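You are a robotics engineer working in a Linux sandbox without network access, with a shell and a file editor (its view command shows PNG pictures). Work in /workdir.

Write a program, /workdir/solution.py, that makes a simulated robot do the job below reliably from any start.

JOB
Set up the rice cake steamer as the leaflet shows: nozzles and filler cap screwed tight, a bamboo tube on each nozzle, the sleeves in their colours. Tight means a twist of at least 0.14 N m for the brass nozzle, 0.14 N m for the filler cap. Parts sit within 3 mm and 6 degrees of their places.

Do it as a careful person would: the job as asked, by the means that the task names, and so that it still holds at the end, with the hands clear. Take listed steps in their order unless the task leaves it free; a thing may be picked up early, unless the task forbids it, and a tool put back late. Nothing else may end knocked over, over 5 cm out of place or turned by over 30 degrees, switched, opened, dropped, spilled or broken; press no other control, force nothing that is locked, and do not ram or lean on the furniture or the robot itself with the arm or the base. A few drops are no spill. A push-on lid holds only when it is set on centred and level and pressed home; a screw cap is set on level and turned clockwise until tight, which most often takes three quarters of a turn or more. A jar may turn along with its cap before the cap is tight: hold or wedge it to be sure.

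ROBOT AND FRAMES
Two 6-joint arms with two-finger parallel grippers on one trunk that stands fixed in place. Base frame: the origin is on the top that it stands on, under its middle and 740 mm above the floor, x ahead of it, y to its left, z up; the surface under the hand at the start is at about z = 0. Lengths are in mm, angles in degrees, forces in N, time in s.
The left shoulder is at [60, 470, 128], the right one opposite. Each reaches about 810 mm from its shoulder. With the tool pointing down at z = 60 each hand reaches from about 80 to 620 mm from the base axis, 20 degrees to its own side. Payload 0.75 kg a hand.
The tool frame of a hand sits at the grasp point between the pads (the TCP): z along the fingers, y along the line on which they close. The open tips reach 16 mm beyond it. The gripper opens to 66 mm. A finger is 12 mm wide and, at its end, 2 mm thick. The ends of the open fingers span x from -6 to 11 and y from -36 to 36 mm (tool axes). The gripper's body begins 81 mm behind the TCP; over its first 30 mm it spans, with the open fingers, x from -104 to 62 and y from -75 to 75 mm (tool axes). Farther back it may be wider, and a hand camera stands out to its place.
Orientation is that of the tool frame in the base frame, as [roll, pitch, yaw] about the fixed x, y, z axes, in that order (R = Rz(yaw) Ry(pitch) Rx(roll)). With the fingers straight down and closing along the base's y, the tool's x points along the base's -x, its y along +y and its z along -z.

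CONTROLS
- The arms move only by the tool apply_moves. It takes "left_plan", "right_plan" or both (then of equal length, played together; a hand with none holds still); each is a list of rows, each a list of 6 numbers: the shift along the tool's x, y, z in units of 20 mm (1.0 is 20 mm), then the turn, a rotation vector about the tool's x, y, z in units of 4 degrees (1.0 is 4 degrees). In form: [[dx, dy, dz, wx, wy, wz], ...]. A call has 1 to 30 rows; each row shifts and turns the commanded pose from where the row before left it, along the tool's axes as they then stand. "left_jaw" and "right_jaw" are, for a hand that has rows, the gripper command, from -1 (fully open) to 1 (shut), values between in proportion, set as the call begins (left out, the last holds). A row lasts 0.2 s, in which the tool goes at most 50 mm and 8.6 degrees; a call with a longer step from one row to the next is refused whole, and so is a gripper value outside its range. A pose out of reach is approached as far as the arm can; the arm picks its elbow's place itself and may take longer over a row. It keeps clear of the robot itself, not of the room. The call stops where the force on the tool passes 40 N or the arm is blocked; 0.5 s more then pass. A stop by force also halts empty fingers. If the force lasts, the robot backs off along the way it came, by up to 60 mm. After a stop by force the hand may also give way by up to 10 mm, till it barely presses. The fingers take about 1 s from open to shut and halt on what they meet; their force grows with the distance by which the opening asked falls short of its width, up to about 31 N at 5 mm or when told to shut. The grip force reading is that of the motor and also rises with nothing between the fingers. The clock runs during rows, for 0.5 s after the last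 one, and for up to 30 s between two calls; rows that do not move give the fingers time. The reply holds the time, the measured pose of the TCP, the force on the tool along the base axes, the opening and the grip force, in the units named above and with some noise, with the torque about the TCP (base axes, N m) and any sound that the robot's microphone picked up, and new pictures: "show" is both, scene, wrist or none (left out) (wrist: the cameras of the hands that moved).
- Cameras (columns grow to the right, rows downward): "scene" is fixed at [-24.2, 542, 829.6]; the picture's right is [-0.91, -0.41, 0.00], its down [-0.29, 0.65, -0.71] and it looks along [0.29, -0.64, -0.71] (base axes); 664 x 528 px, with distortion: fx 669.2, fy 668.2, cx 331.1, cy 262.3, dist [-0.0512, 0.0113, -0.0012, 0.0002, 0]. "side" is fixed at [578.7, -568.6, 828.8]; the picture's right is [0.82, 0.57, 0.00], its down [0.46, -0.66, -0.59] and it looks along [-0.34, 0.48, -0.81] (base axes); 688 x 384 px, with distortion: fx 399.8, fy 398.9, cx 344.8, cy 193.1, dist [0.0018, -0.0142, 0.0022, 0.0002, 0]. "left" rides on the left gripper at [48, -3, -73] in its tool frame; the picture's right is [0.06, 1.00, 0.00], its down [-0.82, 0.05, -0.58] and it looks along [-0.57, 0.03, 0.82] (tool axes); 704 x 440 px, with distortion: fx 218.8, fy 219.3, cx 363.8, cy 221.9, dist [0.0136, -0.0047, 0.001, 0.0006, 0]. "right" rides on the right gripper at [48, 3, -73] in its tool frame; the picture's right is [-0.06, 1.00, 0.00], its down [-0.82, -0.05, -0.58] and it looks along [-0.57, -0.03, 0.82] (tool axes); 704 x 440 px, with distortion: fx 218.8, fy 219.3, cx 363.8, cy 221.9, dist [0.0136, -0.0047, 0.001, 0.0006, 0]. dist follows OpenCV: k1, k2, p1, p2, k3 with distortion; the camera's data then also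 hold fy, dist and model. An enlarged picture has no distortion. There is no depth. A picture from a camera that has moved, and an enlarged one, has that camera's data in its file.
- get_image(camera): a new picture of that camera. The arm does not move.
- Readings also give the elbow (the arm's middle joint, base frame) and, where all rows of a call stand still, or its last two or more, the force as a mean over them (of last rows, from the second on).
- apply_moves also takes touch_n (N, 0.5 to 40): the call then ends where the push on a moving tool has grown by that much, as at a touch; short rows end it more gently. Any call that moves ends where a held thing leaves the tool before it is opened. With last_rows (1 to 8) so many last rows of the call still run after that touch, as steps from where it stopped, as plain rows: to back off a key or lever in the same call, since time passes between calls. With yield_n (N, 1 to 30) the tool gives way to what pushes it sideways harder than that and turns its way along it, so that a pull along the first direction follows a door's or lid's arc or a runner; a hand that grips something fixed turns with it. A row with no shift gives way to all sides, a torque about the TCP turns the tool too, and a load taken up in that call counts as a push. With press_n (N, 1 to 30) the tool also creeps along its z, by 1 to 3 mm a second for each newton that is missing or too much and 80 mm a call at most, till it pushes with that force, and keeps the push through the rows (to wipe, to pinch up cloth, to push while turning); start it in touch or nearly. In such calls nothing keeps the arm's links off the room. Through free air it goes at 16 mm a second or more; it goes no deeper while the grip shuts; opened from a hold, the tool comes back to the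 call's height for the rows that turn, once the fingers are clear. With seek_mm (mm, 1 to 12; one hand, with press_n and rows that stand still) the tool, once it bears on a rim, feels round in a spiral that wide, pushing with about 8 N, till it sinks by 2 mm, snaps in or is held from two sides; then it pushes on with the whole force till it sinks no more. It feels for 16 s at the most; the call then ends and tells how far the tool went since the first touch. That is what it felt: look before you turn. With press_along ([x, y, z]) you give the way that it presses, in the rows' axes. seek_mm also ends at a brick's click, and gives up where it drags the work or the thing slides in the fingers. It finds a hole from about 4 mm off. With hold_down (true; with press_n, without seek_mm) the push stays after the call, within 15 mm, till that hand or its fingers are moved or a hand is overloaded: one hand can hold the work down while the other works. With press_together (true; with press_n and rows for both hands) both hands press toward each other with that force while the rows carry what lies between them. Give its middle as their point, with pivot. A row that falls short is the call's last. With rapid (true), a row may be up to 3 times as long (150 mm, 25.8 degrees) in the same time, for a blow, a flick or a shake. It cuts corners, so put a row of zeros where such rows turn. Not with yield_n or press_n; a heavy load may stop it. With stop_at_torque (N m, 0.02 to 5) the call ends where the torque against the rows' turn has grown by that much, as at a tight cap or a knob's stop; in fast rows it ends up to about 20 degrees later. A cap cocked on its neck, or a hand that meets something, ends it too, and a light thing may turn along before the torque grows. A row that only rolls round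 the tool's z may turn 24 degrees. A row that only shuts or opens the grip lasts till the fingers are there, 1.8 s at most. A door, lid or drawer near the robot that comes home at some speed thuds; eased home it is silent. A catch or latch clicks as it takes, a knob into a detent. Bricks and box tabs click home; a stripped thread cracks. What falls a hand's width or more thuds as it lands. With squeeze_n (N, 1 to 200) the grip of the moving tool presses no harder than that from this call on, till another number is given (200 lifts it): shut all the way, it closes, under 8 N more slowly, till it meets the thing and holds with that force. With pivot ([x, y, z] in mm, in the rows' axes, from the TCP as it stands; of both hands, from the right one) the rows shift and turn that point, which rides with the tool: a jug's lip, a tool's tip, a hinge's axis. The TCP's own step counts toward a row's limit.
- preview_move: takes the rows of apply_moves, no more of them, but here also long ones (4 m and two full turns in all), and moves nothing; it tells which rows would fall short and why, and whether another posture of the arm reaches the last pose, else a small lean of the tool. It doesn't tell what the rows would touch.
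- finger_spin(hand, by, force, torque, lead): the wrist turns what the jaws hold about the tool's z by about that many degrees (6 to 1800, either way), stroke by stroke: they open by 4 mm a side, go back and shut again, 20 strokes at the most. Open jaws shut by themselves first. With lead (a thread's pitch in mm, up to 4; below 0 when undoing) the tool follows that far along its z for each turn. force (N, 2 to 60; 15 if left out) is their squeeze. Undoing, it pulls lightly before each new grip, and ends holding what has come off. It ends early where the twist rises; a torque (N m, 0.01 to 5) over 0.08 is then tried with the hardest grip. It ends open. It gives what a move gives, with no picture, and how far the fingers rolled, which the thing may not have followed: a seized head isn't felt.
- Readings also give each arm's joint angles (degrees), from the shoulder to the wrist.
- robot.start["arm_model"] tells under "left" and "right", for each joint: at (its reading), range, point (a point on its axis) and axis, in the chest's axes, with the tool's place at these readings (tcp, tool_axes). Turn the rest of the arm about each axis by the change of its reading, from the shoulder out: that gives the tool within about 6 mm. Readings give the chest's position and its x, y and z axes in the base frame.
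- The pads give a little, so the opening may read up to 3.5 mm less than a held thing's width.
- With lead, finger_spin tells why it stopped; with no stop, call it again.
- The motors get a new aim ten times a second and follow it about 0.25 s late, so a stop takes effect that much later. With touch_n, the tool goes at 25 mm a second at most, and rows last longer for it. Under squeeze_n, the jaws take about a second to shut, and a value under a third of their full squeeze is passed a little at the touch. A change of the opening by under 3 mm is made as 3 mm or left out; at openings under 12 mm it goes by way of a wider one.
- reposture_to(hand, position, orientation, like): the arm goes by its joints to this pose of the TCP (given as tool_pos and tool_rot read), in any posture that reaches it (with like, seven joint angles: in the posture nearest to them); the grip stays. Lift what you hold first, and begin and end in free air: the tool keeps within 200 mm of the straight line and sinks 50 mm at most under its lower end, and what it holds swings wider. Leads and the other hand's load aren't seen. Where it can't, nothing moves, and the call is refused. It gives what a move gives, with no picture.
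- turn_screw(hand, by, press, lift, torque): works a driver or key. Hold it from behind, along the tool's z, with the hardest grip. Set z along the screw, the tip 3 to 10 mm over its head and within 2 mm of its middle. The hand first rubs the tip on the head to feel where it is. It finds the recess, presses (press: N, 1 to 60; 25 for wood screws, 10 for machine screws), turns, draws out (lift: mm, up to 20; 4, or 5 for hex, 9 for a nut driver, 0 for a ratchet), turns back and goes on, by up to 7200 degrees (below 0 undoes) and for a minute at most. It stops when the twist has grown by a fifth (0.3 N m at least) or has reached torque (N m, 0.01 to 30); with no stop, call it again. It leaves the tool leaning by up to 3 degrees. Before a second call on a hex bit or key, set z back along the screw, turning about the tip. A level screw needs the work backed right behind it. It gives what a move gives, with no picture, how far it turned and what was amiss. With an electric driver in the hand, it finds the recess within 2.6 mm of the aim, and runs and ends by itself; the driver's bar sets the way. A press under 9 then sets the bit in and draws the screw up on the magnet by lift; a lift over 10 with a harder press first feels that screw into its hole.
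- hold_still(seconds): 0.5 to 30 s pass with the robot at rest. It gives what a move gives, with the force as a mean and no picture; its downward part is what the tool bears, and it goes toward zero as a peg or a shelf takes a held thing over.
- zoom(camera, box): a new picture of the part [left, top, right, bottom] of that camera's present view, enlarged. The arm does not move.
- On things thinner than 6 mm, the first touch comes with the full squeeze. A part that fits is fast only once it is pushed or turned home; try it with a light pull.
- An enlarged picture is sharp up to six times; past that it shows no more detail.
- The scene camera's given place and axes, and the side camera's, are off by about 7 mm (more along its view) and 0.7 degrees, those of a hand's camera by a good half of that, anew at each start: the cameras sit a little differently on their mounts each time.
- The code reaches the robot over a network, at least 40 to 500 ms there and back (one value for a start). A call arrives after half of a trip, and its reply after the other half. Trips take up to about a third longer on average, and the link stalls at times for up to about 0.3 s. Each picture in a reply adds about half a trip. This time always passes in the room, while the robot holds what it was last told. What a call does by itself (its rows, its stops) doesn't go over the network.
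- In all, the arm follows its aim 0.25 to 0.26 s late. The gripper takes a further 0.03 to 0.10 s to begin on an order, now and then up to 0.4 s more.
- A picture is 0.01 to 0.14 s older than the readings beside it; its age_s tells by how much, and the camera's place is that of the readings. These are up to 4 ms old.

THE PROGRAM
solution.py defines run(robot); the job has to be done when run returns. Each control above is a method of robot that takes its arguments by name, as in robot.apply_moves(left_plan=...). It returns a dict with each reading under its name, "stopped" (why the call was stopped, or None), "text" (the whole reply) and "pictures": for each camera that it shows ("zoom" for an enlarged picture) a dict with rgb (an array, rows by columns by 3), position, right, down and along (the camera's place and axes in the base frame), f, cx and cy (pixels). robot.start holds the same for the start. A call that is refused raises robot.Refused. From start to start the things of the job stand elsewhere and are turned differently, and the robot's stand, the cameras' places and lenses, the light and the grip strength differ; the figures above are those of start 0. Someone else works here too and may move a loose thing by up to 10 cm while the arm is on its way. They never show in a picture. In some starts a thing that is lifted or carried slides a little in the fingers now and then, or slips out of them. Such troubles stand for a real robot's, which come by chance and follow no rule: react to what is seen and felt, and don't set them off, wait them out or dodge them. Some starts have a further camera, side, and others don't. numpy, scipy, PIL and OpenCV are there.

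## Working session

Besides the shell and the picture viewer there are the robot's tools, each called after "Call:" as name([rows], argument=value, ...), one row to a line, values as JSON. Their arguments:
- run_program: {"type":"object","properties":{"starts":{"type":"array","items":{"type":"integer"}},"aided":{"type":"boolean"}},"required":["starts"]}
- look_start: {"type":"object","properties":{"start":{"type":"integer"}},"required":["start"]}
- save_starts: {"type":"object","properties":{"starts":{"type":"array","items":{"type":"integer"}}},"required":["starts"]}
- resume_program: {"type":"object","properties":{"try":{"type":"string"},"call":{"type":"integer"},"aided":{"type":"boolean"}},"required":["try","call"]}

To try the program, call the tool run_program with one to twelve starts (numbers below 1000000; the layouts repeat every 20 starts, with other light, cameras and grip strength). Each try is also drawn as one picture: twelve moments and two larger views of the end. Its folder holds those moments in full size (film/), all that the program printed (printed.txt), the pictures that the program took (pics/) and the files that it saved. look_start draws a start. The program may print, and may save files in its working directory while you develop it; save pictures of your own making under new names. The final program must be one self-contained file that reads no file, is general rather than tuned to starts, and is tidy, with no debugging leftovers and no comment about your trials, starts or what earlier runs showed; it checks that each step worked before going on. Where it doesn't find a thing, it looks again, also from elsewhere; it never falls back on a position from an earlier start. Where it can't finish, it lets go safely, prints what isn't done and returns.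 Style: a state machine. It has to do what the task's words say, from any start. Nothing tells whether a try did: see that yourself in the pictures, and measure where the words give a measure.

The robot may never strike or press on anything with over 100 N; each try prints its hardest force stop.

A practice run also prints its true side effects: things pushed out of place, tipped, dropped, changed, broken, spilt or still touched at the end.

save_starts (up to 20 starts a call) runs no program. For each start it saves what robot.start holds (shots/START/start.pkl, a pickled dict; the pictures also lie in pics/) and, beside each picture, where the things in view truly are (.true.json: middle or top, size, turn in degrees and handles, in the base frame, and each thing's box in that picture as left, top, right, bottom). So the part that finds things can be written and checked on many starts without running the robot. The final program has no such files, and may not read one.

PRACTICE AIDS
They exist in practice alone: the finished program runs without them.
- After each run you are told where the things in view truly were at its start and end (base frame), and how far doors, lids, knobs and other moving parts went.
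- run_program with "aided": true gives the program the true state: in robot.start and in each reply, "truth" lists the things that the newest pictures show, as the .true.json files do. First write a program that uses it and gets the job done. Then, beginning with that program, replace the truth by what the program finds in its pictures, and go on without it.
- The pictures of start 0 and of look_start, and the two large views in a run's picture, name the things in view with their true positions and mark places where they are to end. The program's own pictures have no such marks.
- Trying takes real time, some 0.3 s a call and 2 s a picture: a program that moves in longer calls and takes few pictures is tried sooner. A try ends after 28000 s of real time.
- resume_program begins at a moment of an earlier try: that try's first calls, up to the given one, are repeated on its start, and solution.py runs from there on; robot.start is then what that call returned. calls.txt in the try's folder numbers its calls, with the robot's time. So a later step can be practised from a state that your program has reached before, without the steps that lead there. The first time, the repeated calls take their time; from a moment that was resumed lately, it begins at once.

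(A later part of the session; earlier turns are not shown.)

```bash
cd /workdir && cat src/10_geometry.py src/30_shapes.py src/40_arm.py
```

```text
"""Sets up the rice cake steamer: filler cap, nozzles, tubes, sleeves.

Lengths are in mm and angles in radians. A pose is a 4 x 4 matrix, in the base frame unless said otherwise.
"""
import itertools
from dataclasses import dataclass, field

import cv2
import numpy as np

DEG = np.pi / 180
UP = np.array([0.0, 0.0, 1.0])


class Setback(Exception):
    """A step did not work; it may be tried again."""


# ---------------------------------------------------------------- geometry

def turn(vector):
    """Rotation matrix of a rotation vector."""
    return cv2.Rodrigues(np.asarray(vector, float))[0]


def turn_of(matrix):
    """Rotation vector of a rotation matrix or pose."""
    return cv2.Rodrigues(np.ascontiguousarray(matrix[:3, :3]))[0].ravel()


def about_y(angle):
    c, s = np.cos(angle), np.sin(angle)
    return np.array([[c, 0, s], [0, 1, 0], [-s, 0, c]])


def about_z(angle):
    c, s = np.cos(angle), np.sin(angle)
    return np.array([[c, -s, 0], [s, c, 0], [0, 0, 1]])


def pose(rotation=None, position=(0, 0, 0)):
    result = np.eye(4)
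    result[:3, 3] = position
    if rotation is not None:
        result[:3, :3] = rotation
    return result


def shift(*position):
    return pose(None, position)


def inverse(frame):
    return pose(frame[:3, :3].T, -frame[:3, :3].T @ frame[:3, 3])


def place(frame, points):
    """Points given in a frame, expressed in that frame's parent."""
    return np.asarray(points, float) @ frame[:3, :3].T + frame[:3, 3]


def nudge(twist, pivot=(0, 0, 0)):
    """The pose that turns by twist[:3] about the pivot and shifts by twist[3:]."""
    rotation = turn(twist[:3])
    return pose(rotation, twist[3:] + pivot - rotation @ pivot)


def twist_of(frame, pivot=(0, 0, 0)):
    return np.r_[turn_of(frame), place(frame, pivot) - pivot]


def unit(vectors):
    return vectors / (np.linalg.norm(vectors, axis=-1, keepdims=True) + 1e-12)


def upright(frame):
    """The nearest pose whose z points straight up."""
    return pose(about_z(heading(frame)), frame[:3, 3])


def aligned(frame, like):
    """The frame, spun about its own z to come nearest to the other."""
    return frame @ pose(about_z(heading(inverse(frame) @ like)))


def heading(frame):
    return np.arctan2(frame[1, 0] - frame[0, 1], frame[0, 0] + frame[1, 1])


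def tilt(frame):
    return np.arccos(np.clip(frame[2, 2], -1, 1))


def pointing(azimuth, lean=0.0):
    """Tool orientation: fingers down, leaning toward the azimuth, camera on the other side."""
    return about_z(azimuth) @ about_y(-lean) @ np.diag([-1.0, 1.0, -1.0])


# ---------------------------------------------------------------- arm kinematics

UPPER_ARM = np.array([59.55, 0.0, 300.0])
FOREARM = 300.0
HAND = 199.7
JOINT_LOW = np.array([-172, -100, 20, -150, 12, -172]) * DEG
JOINT_HIGH = np.array([172, 68, 172, 150, 123, 172]) * DEG


def chain(shoulder, joints):
    """Tool pose, and a point on and the direction of each joint's axis."""
    waist = about_z(joints[0])
    forearm = waist @ about_y(joints[1] + joints[2])
    rolled = forearm @ about_z(joints[3])
    hand = rolled @ about_y(joints[4]) @ about_z(joints[5])
    elbow = shoulder + waist @ about_y(joints[1]) @ UPPER_ARM
    wrist = elbow + forearm[:, 2] * FOREARM
    points = np.array([shoulder, shoulder, elbow, wrist, wrist, wrist])
    axes = np.array([UP, waist[:, 1], waist[:, 1], forearm[:, 2], rolled[:, 1], hand[:, 2]])
    return pose(hand, wrist + hand[:, 2] * HAND), points, axes


def joints_for(shoulder, tool):
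    """Elbow-up joint angles for a tool pose; stretched toward it where it is too far."""
    wrist = tool[:3, 3] - tool[:3, 2] * HAND - shoulder
    upper, crank = np.linalg.norm(UPPER_ARM), np.arctan2(UPPER_ARM[0], UPPER_ARM[2])
    bend = np.arccos(np.clip((wrist @ wrist - upper ** 2 - FOREARM ** 2) / (2 * upper * FOREARM), -1, 1))
    waist = np.arctan2(wrist[1], wrist[0])
    pitch = (np.arctan2(np.hypot(*wrist[:2]), wrist[2])
             - np.arctan2(FOREARM * np.sin(bend), upper + FOREARM * np.cos(bend)))
    hand = (about_z(waist) @ about_y(pitch + bend)).T @ tool[:3, :3]
    return np.array([waist, pitch - crank, bend + crank, np.arctan2(hand[1, 2], hand[0, 2]),
                     tilt(hand), np.arctan2(hand[2, 1], -hand[2, 0])])


def strain(joints):
    """How awkward a posture is: stretched, folded, or with the wrist twisted or near its ends."""
    bend, roll, wrist, spin = np.degrees(joints[2:])
    return (max(0, (62 - bend) / 18) ** 2 + max(0, (bend - 150) / 15) ** 2 + (roll / 70) ** 2
            + max(0, (35 - wrist) / 12) ** 2 + max(0, (wrist - 112) / 10) ** 2 + (spin / 150) ** 2)
# ---------------------------------------------------------------- shapes of the things

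# The boiler's frame stands on the table under its middle; x points away from the filler.
SITES = np.array([(13.5, 50.4, 0), (52.15, 0, 0), (13.5, -50.4, 0), (-48.15, 0, 0)])
FILLER = 3
STUD_TOP = 89.0
LID = Solid([(0, 77.2), (80.7, 77.2), (81.8, 76.3), (85.0, 69.6), (0, 69.5)])
STUD = Solid([(0, 89), (2.74, 89, BORE), (4.7, 89), (5, 88.5), (5, 86.5), (5.7, 86), (5.7, 78.6), (0, 78.6)], BRASS)
NECK = Solid([(0, 89), (7.8, 89, BORE), (9.8, 89), (10.7, 87.4), (10.7, 77.9), (0, 77.9)], BRASS)
BOILER_PIVOT = np.array([0, 0, 80.0])
BARE_BOILER = [(LID, np.zeros(3))] + [(NECK if site == FILLER else STUD, SITES[site]) for site in range(4)]

# The leaflet's drawing of the boiler from above, in the boiler's axes; how it leans and how high its middle is.
DRAWN_SITES = 0.595 * SITES
DRAWING = [(Solid([(0, 0.1), (radius, 0.1), (radius, 0), (0, 0)], kind), centre) for radius, kind, centre
           in zip((51, 11.1, 11.1, 11.1, 11.1), (DARK, ANY, ANY, ANY, DARK), [np.zeros(3), *DRAWN_SITES])]
DRAWING_POSE = pose(about_y(-60 * DEG), (0, 0, 66))

# A part's frame lies in the middle of its foot.
SHAPES = {
    "cap": Solid([(0, 19.5), (17.8, 19.5, ANY), (18.6, 17.5), (18.6, 2), (18, 0), (0, 0)]),
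    "nozzle": Solid([(0, 36.5), (4, 36.5, BORE), (8.8, 36.5, ANY), (10.6, 33.1), (10.6, 15.4), (14.9, 15.4, ANY),
                     (15.2, 14.4), (15.2, 0), (0, 0)]),
    "tube": Solid([(0, 110), (10.8, 110, RICE), (14.2, 110, ANY), (15.3, 107.8), (15.3, 37.6), (17.6, 37.5),
                   (17.6, 35.7), (15.3, 34.7), (15.3, 1), (14.3, 0), (0, 0)]),
    "sleeve": Solid([(17.5, 0), (16, 1.5), (16, 38.5), (17.5, 40), (18.9, 40), (20.4, 38.5), (20.4, 1.5), (18.9, 0),
                     (17.5, 0)], hollow=16),
}
# What there is of each kind and colour: how many, and the least and the most of their tint.
STOCK = {("cap", None): (1, (-0.6, -0.3), (0.35, 0.45)),
         ("nozzle", None): (3, (-0.15, 0.45), (0.6, 2.0)),
         ("tube", None): (3, (0.0, 0.05), (0.6, 0.95)),
         ("sleeve", "red"): (1, (0.65, -0.3), (1.6, 0.75)),
         ("sleeve", "yellow"): (1, (0.1, 0.85), (0.65, 2.0)),
         ("sleeve", "green"): (1, (-0.9, 0.25), (0.1, 1.2))}
# How high a mounted part's foot stands, and how high it is when it meets what it goes on.
SEATS = {"cap": 78.3, "nozzle": 78.0, "tube": 93.4, "sleeve": 131.0}
RIMS = {"cap": STUD_TOP, "nozzle": STUD_TOP, "tube": 114.5, "sleeve": 203.4}
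THREAD_START, THREAD_PITCH = 85.0, 2.0

# The hand, in the tool frame, with y counted outward from a pad.
PINCH = np.array([1.0, 0, 11.0])
FINGERTIPS = np.array([3.5, 0, 14.7])
FINGER_HULL = np.array([(8.8, 0, 14.7), (-1.7, 0, 14.7), (19, 4.5, -33), (19, 23, -33), (28, 5, -45), (28, 26, -47),
                        (-27, 5, -47), (-27, 26, -47), (-22, 23, -33), (26, 5, -66), (26, 26, -66), (-20, 5, -66)])
FINGER_EDGES = [((8.8, 0, 14.7), (-1.7, 0, 14.7), (0, -1, 0)), ((8.8, 0, 14.7), (11.4, 6, 1.7), (1, 0, 0.3)),
                ((-1.7, 0, 14.7), (-7.8, 1.8, -0.3), (0, -1, 0))]
# Spheres (x, y, z, radius) that fill a finger and the rest of the hand.
FINGER_SPHERES = np.array([(3.5, 1, 10, 5), (-3, 4, 0, 5), (6, 4, 0, 5), (-8, 8, -12, 7), (8, 8, -12, 7),
                           (-13, 12, -25, 9), (10, 12, -25, 9), (-16, 15, -43, 12), (16, 15, -45, 12),
                           (-9, 16, -62, 14), (9, 16, -62, 14)])
PALM_SPHERES = np.array([(x, y, -86, 17) for x in (-10, 10) for y in (-62, -37, -12, 12, 37, 62)]
                        + [(52, 0, -81, 12), (32, 0, -87, 10), (-90, 8, -115, 27), (-90, -8, -115, 27),
                           (-55, 0, -125, 18), (-8, 0, -122, 36), (0, 0, -165, 38), (0, 0, -200, 42)])


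def both_fingers(points, opening):
    """Points of one finger, for the left and the right one."""
    return [(np.asarray(points, float) + [0, opening / 2, 0]) * [1, side, 1] for side in (1, -1)]


def finger_wire(opening):
    starts, ends, outward = zip(*FINGER_EDGES)
    columns = both_fingers(starts, opening), both_fingers(ends, opening), both_fingers(outward, 0)
    return [(Wire(list(zip(*map(np.concatenate, columns)))), np.zeros(3))]
# ---------------------------------------------------------------- the arms

FULL_OPENING = 66.0
JOINT_PLAY = np.array([0.1, 0.33, 0.36, 0.12, 0.14, 0.12]) * DEG    # friction leaves a joint this far behind its aim
JOINT_STIFFNESS = np.array([180, 265, 260, 100, 170, 55]) * 1e3     # N mm for each radian


class Link:
    """Makes the calls to the robot and keeps its newest readings."""

    def __init__(self, robot):
        self.robot, self.readings = robot, robot.start

    def call(self, control, **arguments):
        try:
            reply = getattr(self.robot, control)(**arguments)
        except self.robot.Refused as refusal:
            raise Setback(f"{control} was refused: {refusal}") from None
        if "left_tool_pos" in reply:
            self.readings = reply
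        return reply


class Arm:
    """One arm. Joint angles are as the motors read them; poses are true ones, by the calibrated errors."""

    def __init__(self, link, name):
        self.link, self.name = link, name
        self.side = 1 if name == "left" else -1
        self.shoulder = np.array([60.0, 470.0 * self.side, 128.0])
        right, along = unit(np.array([(0.059 * self.side, 0.9983, 0), (-0.5743, 0.034 * self.side, 0.8179)]))
        down = unit(np.cross(along, right))
        self.mount = pose(np.array([np.cross(down, along), down, along]).T, (47.7, -3.0 * self.side, -74.15))
        self.rest = joints_for(self.shoulder, pose(pointing(-self.side * 20 * DEG), (250, self.side * 400, 320)))
        self.lens = link.robot.start["pictures"][name]
        self.errors = np.zeros(15)      # joint offsets, twist of the camera on its mount, shift of the base
        self.aim = self.joints          # where the motors were last told to go
        self.lead = np.zeros(6)         # the part of the way from the joints to the aim that friction takes up
        self.touching = False           # whether the hand, or what it holds, bears on something
        self.held = None

    def reading(self, name):
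        return self.link.readings[f"{self.name}_{name}"]

    @property
    def opening(self):
        return self.reading("opening")

    @property
    def joints(self):
        roll, pitch, yaw = np.radians(self.reading("tool_rot"))
        tool = pose(about_z(yaw) @ about_y(pitch) @ turn([roll, 0, 0]), self.reading("tool_pos"))
        return joints_for(self.shoulder, tool)

    @property
    def tool(self):
        return self.chain(self.joints)[0]

    @property
    def eye(self):
        """The camera's pose in the tool frame."""
        return nudge(self.errors[6:12], self.mount[:3, 3]) @ self.mount

    def chain(self, joints):
        return chain(self.shoulder + self.errors[12:], joints + self.errors[:6])

    def solve(self, tool):
        """Joint angles that put the tool at this pose, or None."""
        joints = joints_for(self.shoulder + self.errors[12:], tool) - self.errors[:6]
        return joints if (joints > JOINT_LOW).all() and (joints < JOINT_HIGH).all() else None

    def spheres(self, joints, opening):
        """Spheres that fill the hand, what it holds and the forearm."""
        tool, points, _ = self.chain(joints)
        centres = [*both_fingers(FINGER_SPHERES[:, :3], opening), PALM_SPHERES[:, :3]]
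        radii = [FINGER_SPHERES[:, 3], FINGER_SPHERES[:, 3], PALM_SPHERES[:, 3]]
        forearm = np.c_[np.linspace(points[3], points[2], 6)[1:], np.full(5, 42.0)]
        return np.r_[np.c_[place(tool, np.concatenate(centres)), np.concatenate(radii)], forearm]

    def picture(self, target=None, radius=0.0):
        """A picture from the hand's camera, enlarged to show this radius around the target."""
        width, height = self.lens["rgb"].shape[1::-1]
        if target is None:
            return self.view_of(self.link.call("get_image", camera=self.name)["pictures"][self.name])
        local = place(inverse(self.tool @ self.eye), target)
        depth = max(local[2], 20.0)
        rows = np.clip(self.lens["f"] * radius * np.linalg.norm(local) / depth ** 2, height / 12, height / 2)
        half = np.array([rows * width / height, rows])
        middle = np.array([self.lens["cx"], self.lens["cy"]]) + self.lens["f"] * local[:2] / depth
        middle = np.clip(middle, half, [width, height] - half)
        box = [int(round(edge)) for edge in np.r_[middle - half, middle + half]]
        return self.view_of(self.link.call("zoom", camera=self.name, box=box)["pictures"]["zoom"])

    def view_of(self, picture):
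        view = View(picture)
        view.joints = joints_for(self.shoulder, view.pose @ inverse(self.mount))
        view.tool = self.chain(view.joints)[0]
        view.pose = view.tool @ self.eye
        for finger in both_fingers(FINGER_HULL, self.opening):
            view.mask(place(view.tool, finger), 2 + view.f / 100)
        return view

    def play(self, aims, pace=1.0, opening=None, **options):
        """Takes the motors' aim through these joint angles."""
        if not self.touching:
            self.aim = self.joints + self.lead
        rows, before = [], chain(self.shoulder, self.aim)[0]
        for start, end in zip([self.aim, *aims], aims):
            samples = [chain(self.shoulder, joints)[0] for joints in np.linspace(start, end, 7)]
            steps = np.array([twist_of(inverse(a) @ b) for a, b in zip(samples, samples[1:])]) * 6
            longest = max(np.linalg.norm(steps[:, 3:], axis=1).max() / 44,
                          np.linalg.norm(steps[:, :3], axis=1).max() / (8 * DEG))
            for joints in np.linspace(start, end, int(longest / pace) + 2)[1:]:
                after = chain(self.shoulder, joints)[0]
                rows.append(twist_of(inverse(before) @ after))
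                before = after
            self.lead = np.clip(self.lead + end - start, -JOINT_PLAY, JOINT_PLAY)
        self.aim = np.array(aims[-1])
        for first in range(0, len(rows), 30):
            self.send(rows[first:first + 30], opening, **options)

    def send(self, twists, opening=None, **options):
        """One call with a row for each twist, in tool axes. Tells whether it ended at the torque asked for."""
        options[f"{self.name}_plan"] = [[*map(float, twist[3:] / 20), *map(float, twist[:3] / (4 * DEG))]
                                        for twist in twists]
        if opening is not None:
            options[f"{self.name}_jaw"] = float(np.clip(1 - 2 * opening / FULL_OPENING, -1, 1))
        stopped = self.link.call("apply_moves", **options)["stopped"]
        if stopped:
            self.aim, self.lead = self.joints, np.zeros(6)
            if "stop_at_torque" not in options or "torque" not in stopped:
                raise Setback(f"the {self.name} arm {stopped}")
        return bool(stopped)

    def set_jaws(self, opening):
        self.send([np.zeros(6)], opening)

    def reach(self, tool):
        joints = self.solve(tool)
        if joints is None:
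            raise Setback(f"out of the {self.name} arm's reach")
        return joints

    def above(self, tool, rise):
        """Joint angles that put the tool this much higher, and nearer to the shoulder if it can't reach there."""
        back = unit((self.shoulder - tool[:3, 3]) * [1, 1, 0])
        for way in range(0, 120, 8):
            joints = self.solve(shift(*UP * rise + back * way) @ tool)
            if joints is not None and joints[2] > 33 * DEG:
                return joints
        raise Setback(f"out of the {self.name} arm's reach")

    def glide(self, goal, pace=0.15, force=0.0, opening=None):
        """Moves in a straight line, with the aim ahead by the joints' play, and presses down there with this force."""
        start, joints = self.tool, self.joints
        twist = twist_of(goal @ inverse(start), start[:3, 3])
        count = int(np.linalg.norm(twist[3:]) / 20) + 1
        path = np.array([joints] + [self.reach(nudge(twist * (i + 1) / count, start[:3, 3]) @ start)
                                    for i in range(count)])
        leads = np.clip(4 * np.diff(path, axis=0), -JOINT_PLAY, JOINT_PLAY)
        _, points, axes = self.chain(path[-1])
        spring = np.cross(axes, place(goal, PINCH) - points) @ (-force * UP) / JOINT_STIFFNESS
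        take_up = [] if force else [joints + leads[0]]
        self.play(take_up + list(path[1:] + leads + spring), pace, opening)

    def miss(self, goal, point):
        """How far a point that rides with the tool is from where the goal would put it."""
        return place(self.tool, point) - place(goal, point)

    def settle(self, goal, point, tolerance, tries=6):
        """Comes down on the goal until that point lies within the tolerance of it, seen from above."""
        for _ in range(tries):
            self.glide(goal)
            miss = self.miss(goal, point)
            if np.hypot(*miss[:2]) < tolerance and abs(miss[2]) < 1.5:
                break

    def roll(self, angle, step, **options):
        """Turns about the tool's axis, following a thread if it holds something."""
        count = int(abs(angle) / step) + 1
        sink = THREAD_PITCH * angle / (2 * np.pi) if self.touching else 0.0
        self.aim = joints_for(self.shoulder, chain(self.shoulder, self.aim)[0] @ shift(0, 0, sink)) + angle * np.eye(6)[5]
        self.lead[5] = np.sign(angle) * JOINT_PLAY[5]
        return self.send([np.array([0, 0, angle, 0, 0, sink]) / count] * count + [np.zeros(6)], **options)

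    def twist(self):
        """The torque with which the wrist turns clockwise, in N m."""
        return -np.dot(self.reading("ft_torque"), chain(self.shoulder, self.joints)[0][:3, 2])

    def let_go(self, opening):
        """Stops pushing, but not twisting, and opens."""
        self.play([np.r_[self.joints[:5], self.aim[5]]], opening=opening)
        self.set_jaws(opening)
        self.touching, self.lead = False, np.zeros(6)


class Calibration:
    """Estimates an arm's errors and the boiler's place from sightings of the boiler and of the fingertips."""

    SPREAD = np.r_[np.array([1, 1, 1, 2.5, 3, 3]) * DEG, np.full(3, 0.4 * DEG), np.full(3, 5.0), np.full(3, 1.5)]
    FLOOR = np.diag(np.r_[np.full(3, 0.08 * DEG), np.full(3, 0.3)] ** 2)

    def __init__(self, arms, boiler):
        self.arms = arms
        self.place = np.r_[heading(boiler), boiler[:2, 3]]
        self.sightings = []     # (arm, joints, boiler's pose in the camera, covariance)
        self.fingertips = {}    # for each arm, their middle in the camera's frame
        self.covariance = np.diag(np.r_[self.SPREAD, self.SPREAD, 0.2, 20, 20] ** 2)

    @property
    def boiler(self):
        return pose(about_z(self.place[0]), (*self.place[1:], 0))

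    def slopes(self, arm, joints):
        """How the boiler's seen twist, less its own, changes with each unknown."""
        tool, points, axes = arm.chain(joints)
        axes = np.r_[axes, tool[:3, :3].T]
        points = np.r_[points, [place(tool, arm.mount[:3, 3])] * 3]
        slopes, first = np.zeros((6, 33)), 15 * self.arms.index(arm)
        slopes[:, first:first + 9] = np.c_[axes, np.cross(axes, place(self.boiler, BOILER_PIVOT) - points)].T
        slopes[3:, first + 9:first + 15] = np.c_[tool[:3, :3], np.eye(3)]
        slopes[2:5, 30:] = -np.eye(3)
        return slopes

    def mismatch(self, arm, joints, local):
        seen = arm.chain(joints)[0] @ arm.eye @ local
        return twist_of(seen @ inverse(self.boiler), place(self.boiler, BOILER_PIVOT))

    def doubt(self, arm, joints):
        """Covariance of where the boiler will appear from this posture."""
        slopes = self.slopes(arm, joints)
        return slopes @ self.covariance @ slopes.T + self.FLOOR

    def add_sighting(self, arm, view, fit):
        """Takes a fit of the boiler in, unless it contradicts the others."""
        axes = np.kron(np.eye(2), fit.pose[:3, :3])
        noise = axes @ np.linalg.inv(fit.information + 1e-6 * np.eye(6)) @ axes.T + self.FLOOR
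        local = inverse(view.pose) @ fit.pose
        error = self.mismatch(arm, view.joints, local)
        if error @ np.linalg.solve(noise + self.doubt(arm, view.joints), error) > 50:
            return False
        self.sightings.append((arm, view.joints, local, noise))
        self.update()
        return True

    def update(self):
        prior = np.r_[self.SPREAD, self.SPREAD, 1.0, 300, 300] ** -2.0
        for _ in range(4):
            normal, pull = np.diag(prior), prior * np.r_[self.arms[0].errors, self.arms[1].errors, np.zeros(3)]
            terms = [(self.slopes(arm, joints), self.mismatch(arm, joints, local), noise)
                     for arm, joints, local, noise in self.sightings]
            for arm, middle in self.fingertips.items():
                slopes, first = np.zeros((3, 33)), 15 * self.arms.index(arm)
                slopes[:, first + 6:first + 12] = np.c_[np.cross(np.eye(3), arm.eye[:3, :3] @ middle).T, np.eye(3)]
                terms.append((slopes, place(arm.eye, middle) - FINGERTIPS, 0.3 ** 2 * np.eye(3)))
            for slopes, error, noise in terms:
                weighted = slopes.T @ np.linalg.inv(noise)
                normal += weighted @ slopes
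                pull += weighted @ error
            self.covariance = np.linalg.inv(normal)
            step = self.covariance @ pull
            for arm, part in zip(self.arms, (step[:15], step[15:30])):
                arm.errors = arm.errors - part
            self.place = self.place - step[30:]
```

```bash
cd /workdir && cat src/50_scene.py src/60_eyes.py
```

```text
# ---------------------------------------------------------------- what stands where, and ways between it

# Upright columns (x, y, radius, top) that enclose the camera pole and the arms' bases.
FIXTURES = [(0, 0, 52, 50), (0, 0, 38, 105), (-25, 0, 35, 900)] + [
    (x, side * 470, radius, top) for side in (1, -1) for x, radius, top in ((60, 102, 22), (60, 65, 175), (-80, 62, 65))]
TABLE_SIDES = 600.0
LEAFLET_TOP, LOOSE_TOP, TRAY_TOP = 265.0, 115.0, 20.0


@dataclass(eq=False)
class Part:
    kind: str
    pose: np.ndarray
    colour: str = None
    site: int = None            # where on the boiler it sits
    seat: float = 0.0           # how high its foot is there
    done: bool = False          # whether it was fastened and then seen in its place
    grip: np.ndarray = None     # its pose in the tool frame while it is held

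    def __str__(self):
        return f"the {self.colour} sleeve" if self.colour else f"the {self.kind}"

    @property
    def shape(self):
        return SHAPES[self.kind]

    @property
    def body(self):
        return [(self.shape, np.zeros(3))]

    @property
    def middle(self):
        return place(self.pose, UP * self.shape.high / 2)

    @property
    def top(self):
        return max(column[3] for column in self.columns())

    def spheres(self, frame):
        """Spheres that stay within its ends and reach its widest radius."""
        shape = self.shape
        inset = min(shape.radius, shape.high / 2)
        axis = np.outer(np.linspace(inset, shape.high - inset, int(shape.high / 25) + 1), UP)
        centres = (axis[:, None] + circle(6) * (shape.radius - inset)).reshape(-1, 3)
        return np.c_[place(frame, centres), np.full(len(centres), inset)]

    def columns(self):
        if tilt(self.pose) < 10 * DEG:
            return [(*self.middle[:2], self.shape.radius, self.pose[2, 3] + self.shape.high)]
        return [(x, y, radius, z + radius) for x, y, z, radius in self.spheres(self.pose)]


class Scene:
    """The things found so far, and how near an arm comes to them."""

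    def __init__(self, arms):
        self.arms = arms
        self.parts = []
        self.boiler = None
        self.drawing = None         # pose of the leaflet's drawing from above
        self.floor = LEAFLET_TOP    # how high the things may be that have not been found
        self.last_seen = None       # where a missing part was
        self.random = np.random.default_rng(0)

    def nearest_arms(self, point):
        return sorted(self.arms, key=lambda arm: np.linalg.norm(point - arm.shoulder))

    def loose(self, kind, colour):
        return [part for part in self.parts if (part.kind, part.colour, part.site) == (kind, colour, None)]

    def missing(self):
        return [sort for sort, (count, *_) in STOCK.items()
                if sum((part.kind, part.colour) == sort for part in self.parts) < count]

    def forget(self, part):
        """Gives up a part's place: it has to be looked for."""
        self.parts.remove(part)
        self.last_seen, self.floor = part.middle, LOOSE_TOP

    def seat(self, site, kind):
        return self.boiler @ shift(*SITES[site] + UP * SEATS[kind])

    def mounted(self, site, kind=None):
        return [part for part in self.parts if part.site is not None and part.site == site and kind in (None, part.kind)]

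    def boiler_body(self, without=None):
        """The boiler with what is mounted on it, but for one site."""
        body = BARE_BOILER[:1]
        for site, (stud, offset) in enumerate(BARE_BOILER[1:]):
            if site != without:
                body += [(part.shape, offset + UP * part.seat) for part in self.mounted(site)] or [(stud, offset)]
        return body

    def move_boiler(self, frame):
        for part in self.parts:
            if part.site is not None:
                part.pose = frame @ inverse(self.boiler) @ part.pose
        self.boiler = frame

    def columns(self, without=()):
        columns = list(FIXTURES)
        if self.boiler is not None:
            boiler = [(0, 0, 89, 78), (0, 84, 36, 66), (0, -84, 36, 66)] + [(x, y, 9, STUD_TOP) for x, y, _ in SITES]
            columns += [(*place(self.boiler, (x, y, 0))[:2], radius, top) for x, y, radius, top in boiler]
        for part in self.parts:
            if part.grip is None and part not in without:
                columns += part.columns()
        return np.array(columns, float)

    def gauge(self, arm, opening=None, without=(), alone=False, floor=None):
        """A function that tells the arm's least clearance at given joint angles; if alone, as if empty and by itself."""
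        columns, floor = self.columns(without), self.floor if floor is None else floor
        other = self.arms[1 - self.arms.index(arm)]
        neighbour = other.spheres(other.rest if alone else other.joints, FULL_OPENING)
        opening = arm.opening if opening is None else opening

        def clearance(joints):
            spheres = arm.spheres(joints, opening)
            if arm.held and not alone:
                spheres = np.r_[arm.held.spheres(arm.chain(joints)[0] @ arm.held.grip), spheres]
            centres, radii = spheres[:, :3], spheres[:, 3]
            beside = np.linalg.norm(centres[:, None, :2] - columns[:, :2], axis=2) - columns[:, 2]
            above = centres[:, 2:] - columns[:, 3]
            gaps = np.where((beside > 0) & (above > 0), np.hypot(beside, above), np.maximum(beside, above)).min(1)
            apart = (np.linalg.norm(centres[:, None] - neighbour[:, :3], axis=2) - neighbour[:, 3]).min(1) - 25
            gaps = np.min([gaps, apart, TABLE_SIDES - abs(centres[:, 1]), centres[:, 2] - floor], axis=0)
            if self.drawing is not None:
                before = place(inverse(self.drawing), centres)[:, 2]
                gaps = np.minimum(gaps, np.maximum(before, centres[:, 2] - LEAFLET_TOP) - 10)
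            return (gaps - radii).min()

        return clearance

    def in_sight(self, arm, joints, points, without=()):
        """Which points the hand's camera would see from this posture: steeply, past the fingers and unscreened."""
        tool, links, _ = arm.chain(joints)
        camera = tool @ arm.eye
        x, y, depth = place(inverse(camera), points).T
        distance = np.linalg.norm(points - camera[:3, 3], axis=1)
        seen = ((abs(x) < 1.0 * depth) & (y < -0.08 * depth) & (y > -0.8 * depth) & (distance < 600)
                & (camera[2, 3] - points[:, 2] > 0.64 * distance))
        rays = points[seen, None] + np.linspace(0.01, 0.9, 22)[:, None] ** 1.5 * (camera[:3, 3] - points[seen, None])
        columns, limbs = self.columns(without), np.linspace(links[1:3], links[2:4], 7).reshape(-1, 3)
        beside = np.linalg.norm(rays[:, :, None, :2] - columns[:, :2], axis=3) - columns[:, 2]
        seen[seen] = ~(((beside < 0) & (rays[:, :, 2:] < columns[:, 3]))
                       .any((1, 2)) | (np.linalg.norm(rays[:, :, None] - limbs, axis=3) < 38).any((1, 2)))
        return seen

    def route(self, arm, goal, margin=18.0):
        """Postures to pass through, the last of them the goal, that keep clear of everything."""
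        clearance, start = self.gauge(arm), arm.joints
        reach = np.array([550, 550, 400, 250, 250, 110])

        def length(a, b):
            return np.linalg.norm((a - b) * reach)

        def free(a, b):
            stops = np.linspace(a, b, int(length(a, b) / 12) + 3)[1:-1]
            return all(clearance(joints) >= min(margin, *(gap + 0.08 * length(joints, end) for end, gap in ends))
                       for joints in self.random.permutation(stops))

        ends = [(end, clearance(end) - 2) for end in (start, goal)]
        if free(start, goal):
            return [goal]
        spread = np.array([0.25, 0.2, 0.2, 0.1, 0.15, 0.3])
        drawn_in = [np.r_[end[0], arm.rest[1:5], end[5]] for end in (start, goal, arm.rest)]
        for scale in (0.5, 1.0, 2.0):
            stops = (start + self.random.random((150, 1)) * (goal - start)
                     + scale * (self.random.normal(size=(150, 6)) * spread + [0, -0.25, 0, 0, 0.15, 0]))
            stops = [stop for stop in np.clip(stops, JOINT_LOW, JOINT_HIGH) if clearance(stop) > margin]
            stops = sorted(stops, key=lambda stop: length(start, stop) + length(stop, goal))[:60] + drawn_in
            outward = [stop for stop in stops if free(start, stop)]
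            inward = [stop for stop in stops if free(stop, goal)]
            ways = sorted(itertools.product(outward, inward),
                          key=lambda way: length(start, way[0]) + length(*way) + length(way[1], goal))
            for first, second in ways[:40]:
                if first is second:
                    return [first, goal]
                if free(first, second):
                    return [first, second, goal]
        raise Setback(f"no clear way for the {arm.name} arm")

    def travel(self, arm, goal, pace=1.0, opening=None):
        arm.play(self.route(arm, goal), pace, opening)

    def park(self, arm):
        if abs(arm.joints - arm.rest).max() > 5 * DEG:
            self.travel(arm, arm.rest, 0.7 if arm.held else 1.0)

    def make_way(self, arm):
        self.park(self.arms[1 - self.arms.index(arm)])
# ---------------------------------------------------------------- finding the things

SIGHTLINE = about_y(-14 * DEG) @ UP     # along which the hand's camera sees well past the fingers, in tool axes
SQUARE = 48.0


def squares(xs, ys):
    """The middles of the squares that tile a stretch of the table."""
    return np.array(list(itertools.product(np.arange(*xs, SQUARE), np.arange(*ys, SQUARE), [0.0])))


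def tint(rgb):
    """Red against green and green against blue, whatever the brightness."""
    return -np.diff(np.log(np.asarray(rgb) + 4.0))


def level(frame):
    """The boiler's frame set upright on the table, its lid staying where it is."""
    return pose(about_z(heading(frame)), place(frame, BOILER_PIVOT) * [1, 1, 0])


def fit_boiler(view, body, guess, reach, yaws):
    """Fits the lid, then the fittings on it, turned by any of these angles, and then the whole."""
    give = [0.08, 0.08, 0.05, 15, 15, 15]
    lid = locate(view, body[:1], [guess], give, reach, pivot=BOILER_PIVOT, level=False)
    spun = [aligned(lid.pose, guess) @ pose(about_z(yaw * DEG)) for yaw in yaws]
    fits = matches(view, body[1:], spun, give, 10, pivot=BOILER_PIVOT, count=5)
    return best_of([refine(view, body, fit.pose, give, pivot=BOILER_PIVOT) for fit in fits[:2]])


class Eyes:
    """Finds the things in the hands' pictures and keeps the scene up to date."""

    def __init__(self, scene):
        self.scene = scene

    def screens(self, without=(), mounted=True):
        """The parts, which may hide what is looked at."""
        poses = {arm.held: arm.tool @ arm.held.grip for arm in self.scene.arms if arm.held}
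        return [(part.shape, poses.get(part, part.pose)) for part in self.scene.parts
                if (mounted or part.site is None) and part not in without]

    def vantages(self, arm, target, distances, step=20):
        """Postures from which the camera looks at the target from these distances."""
        clearance, found = self.scene.gauge(arm, FULL_OPENING, alone=True), []
        for azimuth, lean, distance in itertools.product(range(0, 360, step), (-10, 5, 20, 35), distances):
            rotation = pointing(azimuth * DEG, lean * DEG)
            joints = arm.solve(pose(rotation, target - rotation @ (arm.eye[:3, 3] + distance * SIGHTLINE)))
            if joints is not None and strain(joints) < 3.5 and clearance(joints) > 28:
                found.append(joints)
        return found

    def go_and_see(self, arm, vantages, merit=lambda joints: 0.0):
        """Goes to the best of the vantages, the length of the way counting against it."""
        if not vantages:
            raise Setback(f"no vantage for the {arm.name} arm")
        start = arm.joints
        self.scene.make_way(arm)
        self.scene.travel(arm, max(vantages, key=lambda joints: merit(joints) - abs(joints - start).max()),
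                          opening=None if arm.held else FULL_OPENING)

    def overviews(self, arms, targets):
        """Whole pictures from above these points, with the arms that took them."""
        for arm, target in itertools.product(arms, np.array(targets, float)):
            vantages = self.vantages(arm, target, (420, 480))
            if vantages:
                self.go_and_see(arm, vantages, lambda joints: -strain(joints))
                yield arm, arm.picture()

    def find_leaflet(self):
        """Finds the leaflet by its drawing of the boiler from above."""
        guesses = [shift(*square) @ DRAWING_POSE for square in squares((300, 750), (-450, 400))]
        give = [0.12, 0.05, 0.08, 15, 15, 15]
        for arm, view in self.overviews(self.scene.arms[::-1], [(480, -150, 60), (420, -300, 60), (480, 100, 60)]):
            for rough in matches(view, DRAWING, guesses, give, SQUARE / 2)[:2]:
                near = arm.picture(rough.pose[:3, 3], 85)
                fit = locate(near, DRAWING, [rough.pose], give, 12, level=False)
                if fit.score > 0.65:
                    self.scene.drawing, self.scene.floor = fit.pose, LOOSE_TOP
                    return self.read_drawing(near, fit.pose)
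        raise Setback("the leaflet is not to be seen")

    @staticmethod
    def read_drawing(view, frame):
        """The colour of the sleeve at each site: of the three rings the reddest, the greenest and the other."""
        rings = [place(frame, centre + 10.2 * circle(24)) for centre in DRAWN_SITES[:FILLER]]
        redness = [tint(np.median(view.colours(view.project(ring)), axis=0))[0] for ring in rings]
        return [("green", "yellow", "red")[rank] for rank in np.argsort(np.argsort(redness))]

    def find_boiler(self):
        """Finds the boiler, wherever it stands and however it is turned."""
        guesses = [shift(*square) for square in squares((100, 520), (-300, 320))]
        give, body = [0.06, 0.06, 0.1, 15, 15, 15], self.scene.boiler_body()
        for arm, view in self.overviews(self.scene.arms[::-1], [(270, -30, 80), (200, -100, 80), (300, 120, 80)]):
            for rough in matches(view, body[:1], guesses, give, SQUARE / 2, pivot=BOILER_PIVOT)[:2]:
                near = arm.picture(place(rough.pose, BOILER_PIVOT), 125)
                fit = fit_boiler(near, body, rough.pose, 20, range(0, 360, 5))
                if fit.score > 0.7:
                    return self.scene.move_boiler(level(fit.pose))
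        raise Setback("the boiler is not to be seen")

    def calibrate(self, arm, calibration):
        """Looks at the fingertips, and at the boiler from the postures that tell most about the arm's errors."""
        looks, failed = 0, []

        def merit(joints):
            return (np.linalg.slogdet(calibration.doubt(arm, joints))[1]
                    - 9 * sum(abs(joints - other).max() < 0.3 for other in failed))

        while looks < 5 or arm not in calibration.fingertips:
            if len(failed) > 3 or looks > 8:
                raise Setback(f"the {arm.name} arm could not be calibrated")
            middle = place(self.scene.boiler, BOILER_PIVOT)
            self.go_and_see(arm, self.vantages(arm, middle, (210, 270)), merit)
            if arm not in calibration.fingertips:
                self.sight_fingertips(arm, calibration)
            doubt = np.sqrt(np.diag(calibration.doubt(arm, arm.joints))[3:].max())
            view = arm.picture(middle, 130 if doubt > 3 else 100)
            fit = fit_boiler(view, BARE_BOILER, self.scene.boiler, min(60, 8 + 3 * doubt), (-6, -3, 0, 3, 6))
            if fit.score > 0.7 and calibration.add_sighting(arm, view, fit):
                self.scene.boiler, looks = calibration.boiler, looks + 1
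            else:
                failed.append(arm.joints)

    @staticmethod
    def sight_fingertips(arm, calibration):
        view = arm.picture(place(arm.tool, FINGERTIPS), 62)
        view.pose, view.masked[:] = arm.mount, 0
        guesses = [shift(*arm.mount[:3, 2] * depth) for depth in (-10, -5, 0, 5, 10)]
        fit = locate(view, finger_wire(arm.opening), guesses, [0.003] * 3 + [5] * 3, 13,
                     pivot=FINGERTIPS, level=False, count=8)
        if fit.score > 0.75:
            calibration.fingertips[arm] = place(inverse(arm.mount) @ fit.pose, FINGERTIPS)
            calibration.update()

    def search(self):
        """Looks over the table, first where the missing parts are likeliest, till none is missing."""
        scene, table = self.scene, squares((-70, 560), (-528, 540))
        columns = scene.columns(scene.parts)
        free = (np.linalg.norm(table[:, None, :2] - columns[:, :2], axis=2) > columns[:, 2]).all(1)
        table = table[free & (place(inverse(scene.drawing), table)[:, 2] > 0)]
        centre, spread = (scene.boiler[:3, 3], 300) if scene.last_seen is None else (scene.last_seen, 100)
        chances = np.exp(-np.linalg.norm((table - centre)[:, :2], axis=1) / spread)
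        targets = [*itertools.product((40, 220, 400), (-380, -190, 0, 190, 380), [20.0]), centre * [1, 1, 0]]
        stops = [(arm, joints, scene.in_sight(arm, joints, table + 20 * UP)) for arm in scene.arms
                 for target in targets if target[1] * arm.side > -100
                 for joints in self.vantages(arm, np.array(target), (400,), step=45)]
        for _ in range(min(16, len(stops))):
            if not scene.missing():
                break
            starts = {arm: arm.joints for arm in scene.arms}
            arm, joints, seen = stops.pop(np.argmax([chances @ seen / (3 + abs(joints - starts[arm]).max())
                                                     for arm, joints, seen in stops]))
            self.go_and_see(arm, [joints])
            view = arm.picture(place(arm.tool @ arm.eye, (0, -140, 400)), 220)
            self.spot_parts(arm, view, table[view.shows(view.project(table + 20 * UP))])
            chances[seen] *= 0.15
        if scene.missing():
            raise Setback("not to be seen: " + ", ".join(str(Part(kind, None, colour)) for kind, colour in scene.missing()))
        scene.floor = TRAY_TOP

    def spot_parts(self, arm, view, spots):
        """Adds the missing parts that show at these spots and still look right when enlarged."""
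        give, guesses = [0.003, 0.003, 0.001, 10, 10, 2], [shift(*spot + 2 * UP) for spot in spots]
        found = [(fit, Part(kind, fit.pose)) for kind in {kind for kind, _ in self.scene.missing()}
                 for fit in matches(view, [(SHAPES[kind], np.zeros(3))], guesses, give, SQUARE / 2, count=14)]
        for rough, part in sorted(found, key=lambda entry: -entry[0].score):
            if rough.score > 0.68 and self.is_missing(view, part):
                near = arm.picture(part.middle, part.shape.high / 2 + 25)
                fit = locate(near, part.body, [part.pose], give, 8, self.screens())
                part.pose = upright(fit.pose)
                if fit.score > 0.7 and self.is_missing(near, part):
                    self.scene.parts.append(part)

    def is_missing(self, view, part):
        """Whether a part stands free and is coloured like a missing one. It is given that one's colour."""
        if any(np.linalg.norm((other.middle - part.middle)[:2]) < 28 for other in self.scene.parts):
            return False
        seen = tint(colour_of(view, part.shape, part.pose, self.screens()))
        for kind, colour in self.scene.missing():
            _, least, most = STOCK[kind, colour]
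            if kind == part.kind and (seen > least).all() and (seen < most).all():
                part.colour = colour
                return True
        return False

    def sight(self, arm, part, reach):
        """Finds a loose part exactly, within reach of where it was last seen."""
        view = arm.picture(part.middle, part.shape.high / 2 + 10 + reach)
        fit = locate(view, part.body, [part.pose], [0.003, 0.003, 0.001, 20, 20, 0.7], reach, self.screens([part]))
        if fit.score < 0.55 or np.linalg.norm(fit.pose[:3, 3] - part.pose[:3, 3]) > 1.5 * reach:
            self.scene.forget(part)
            raise Setback(f"{part} is not where it was")
        part.pose = upright(fit.pose)

    def sight_boiler(self, arm, site=None):
        """Finds the boiler exactly, going by all but what is at the site. Returns the picture."""
        scene = self.scene
        tallest = max([part.top for part in scene.parts if part.site is not None] + [STUD_TOP])
        view = arm.picture(place(scene.boiler, UP * (20 + 0.6 * tallest)), 75 + tallest / 3)
        screens = self.screens(mounted=False) + [(part.shape, part.pose) for part in scene.mounted(site)]
        arguments = view, scene.boiler_body(site)
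        give = [0.004, 0.004, 0.02, 4, 4, 1.5]
        fit = refine(*arguments, level(scene.boiler), give, screens, BOILER_PIVOT)
        if fit.score < 0.8:
            spun = [level(scene.boiler) @ pose(about_z(yaw * DEG)) for yaw in (-6, -3, 0, 3, 6)]
            fit = best_of([fit, locate(*arguments, spun, give, 20, screens, BOILER_PIVOT, count=5)])
        if fit.score < 0.55:
            raise Setback("the boiler is not where it was")
        scene.move_boiler(fit.pose)
        return view

    def sight_held(self, arm):
        """Measures how the part lies in the fingers."""
        part, pivot = arm.held, UP * HOLDS[arm.held.kind][0]
        view = arm.picture(place(arm.tool @ part.grip, UP * min(part.shape.high / 2, 25)), part.shape.high / 2 + 24)
        guess, give = view.tool @ part.grip, [0.006, 0.04, 0.001, 3, 1, 3]
        fit = refine(view, part.body, guess, give, pivot=pivot, reaches=(16, 10, 7, 5, 3, 2))
        if fit.score < 0.8:
            slid = [guess @ nudge(np.array([0, swing * DEG, 0, 0, 0, sink]), pivot)
                    for swing in range(-20, 21, 5) for sink in (-7, 0)]
            fit = best_of([fit, locate(view, part.body, slid, give, 9, pivot=pivot, level=False, count=8)])
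        if fit.score < 0.5:
            raise Setback(f"{part} is not to be made out in the fingers")
        part.grip = aligned(inverse(view.tool) @ fit.pose, part.grip)

    def sight_seat(self, arm, site, kind):
        """The pose at which a part of this kind will sit at the site, as seen from close by."""
        below = max(self.scene.mounted(site), key=lambda part: part.seat, default=None)
        shape, foot = (below.shape, below.seat) if below else (NECK if site == FILLER else STUD, 0.0)
        guess = below.pose if kind == "sleeve" else self.scene.boiler @ shift(*SITES[site] + UP * foot)
        view = arm.picture(place(guess, UP * (shape.high - 10)), 45 if kind == "sleeve" else 25)
        give = 0.015 if kind == "sleeve" else 0.001
        fit = refine(view, [(shape, np.zeros(3))], guess, [give, give, 0.001, 1, 1, 0.5], self.screens([below]),
                     UP * shape.low, (12, 8, 5, 3, 2))
        return (fit.pose if fit.score > 0.5 else guess) @ shift(0, 0, SEATS[kind] - foot)

    def follow(self, arm, part):
        """Finds a part on the boiler from between the fingers; the boiler has moved as that part has."""
        view = arm.picture(part.middle, part.shape.high / 2 + 22)
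        fit = locate(view, part.body, [part.pose], [0.003, 0.003, 0.001, 4, 4, 0.5], 6, self.screens([part]))
        if fit.score < 0.45:
            raise Setback(f"{part} is not to be made out on the boiler")
        self.scene.move_boiler(shift(*(fit.pose - part.pose)[:2, 3], 0) @ self.scene.boiler)

    def inspect(self, arm, part):
        """Measures from aside how a part sits on the boiler. Tells whether it is in its place."""
        scene, height = self.scene, part.shape.high
        marks = place(part.pose, np.outer([max(0.1 * height, 92 - part.seat), height], UP))

        def merit(joints):
            sightline = unit(place(arm.chain(joints)[0], arm.eye[:3, 3]) - part.middle)
            return (2 * scene.in_sight(arm, joints, marks, scene.mounted(part.site)).sum()
                    - 8 * max(0, sightline[2] - 0.8) - 0.3 * strain(joints))

        self.go_and_see(arm, self.vantages(arm, (part.middle + place(scene.boiler, BOILER_PIVOT)) / 2, (200, 250)), merit)
        view = self.sight_boiler(arm, part.site)
        seat, screens = scene.seat(part.site, part.kind), self.screens([part])
        if part.kind == "sleeve":
            tube = scene.mounted(part.site, "tube")[0]
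            seat = tube.pose @ shift(0, 0, SEATS["sleeve"] - tube.seat)
        heights = np.arange(0, RIMS[part.kind] - SEATS[part.kind], 3.0)
        fit = best_of([refine(view, part.body, seat @ shift(0, 0, z), [0.05, 0.05, 0.001, 0.7, 0.7, 3], screens, 10 * UP)
                       for z in heights])
        if fit.score < 0.5:
            scene.forget(part)
            raise Setback(f"{part} is not on the boiler")
        local = inverse(scene.boiler) @ fit.pose
        part.pose, part.seat = fit.pose, local[2, 3]
        offset = place(local, UP * height / 2) - SITES[part.site] - UP * (SEATS[part.kind] + height / 2)
        return np.linalg.norm(offset) < 2.2 and tilt(local) < (2.2 if part.kind == "tube" else 4.5) * DEG
```

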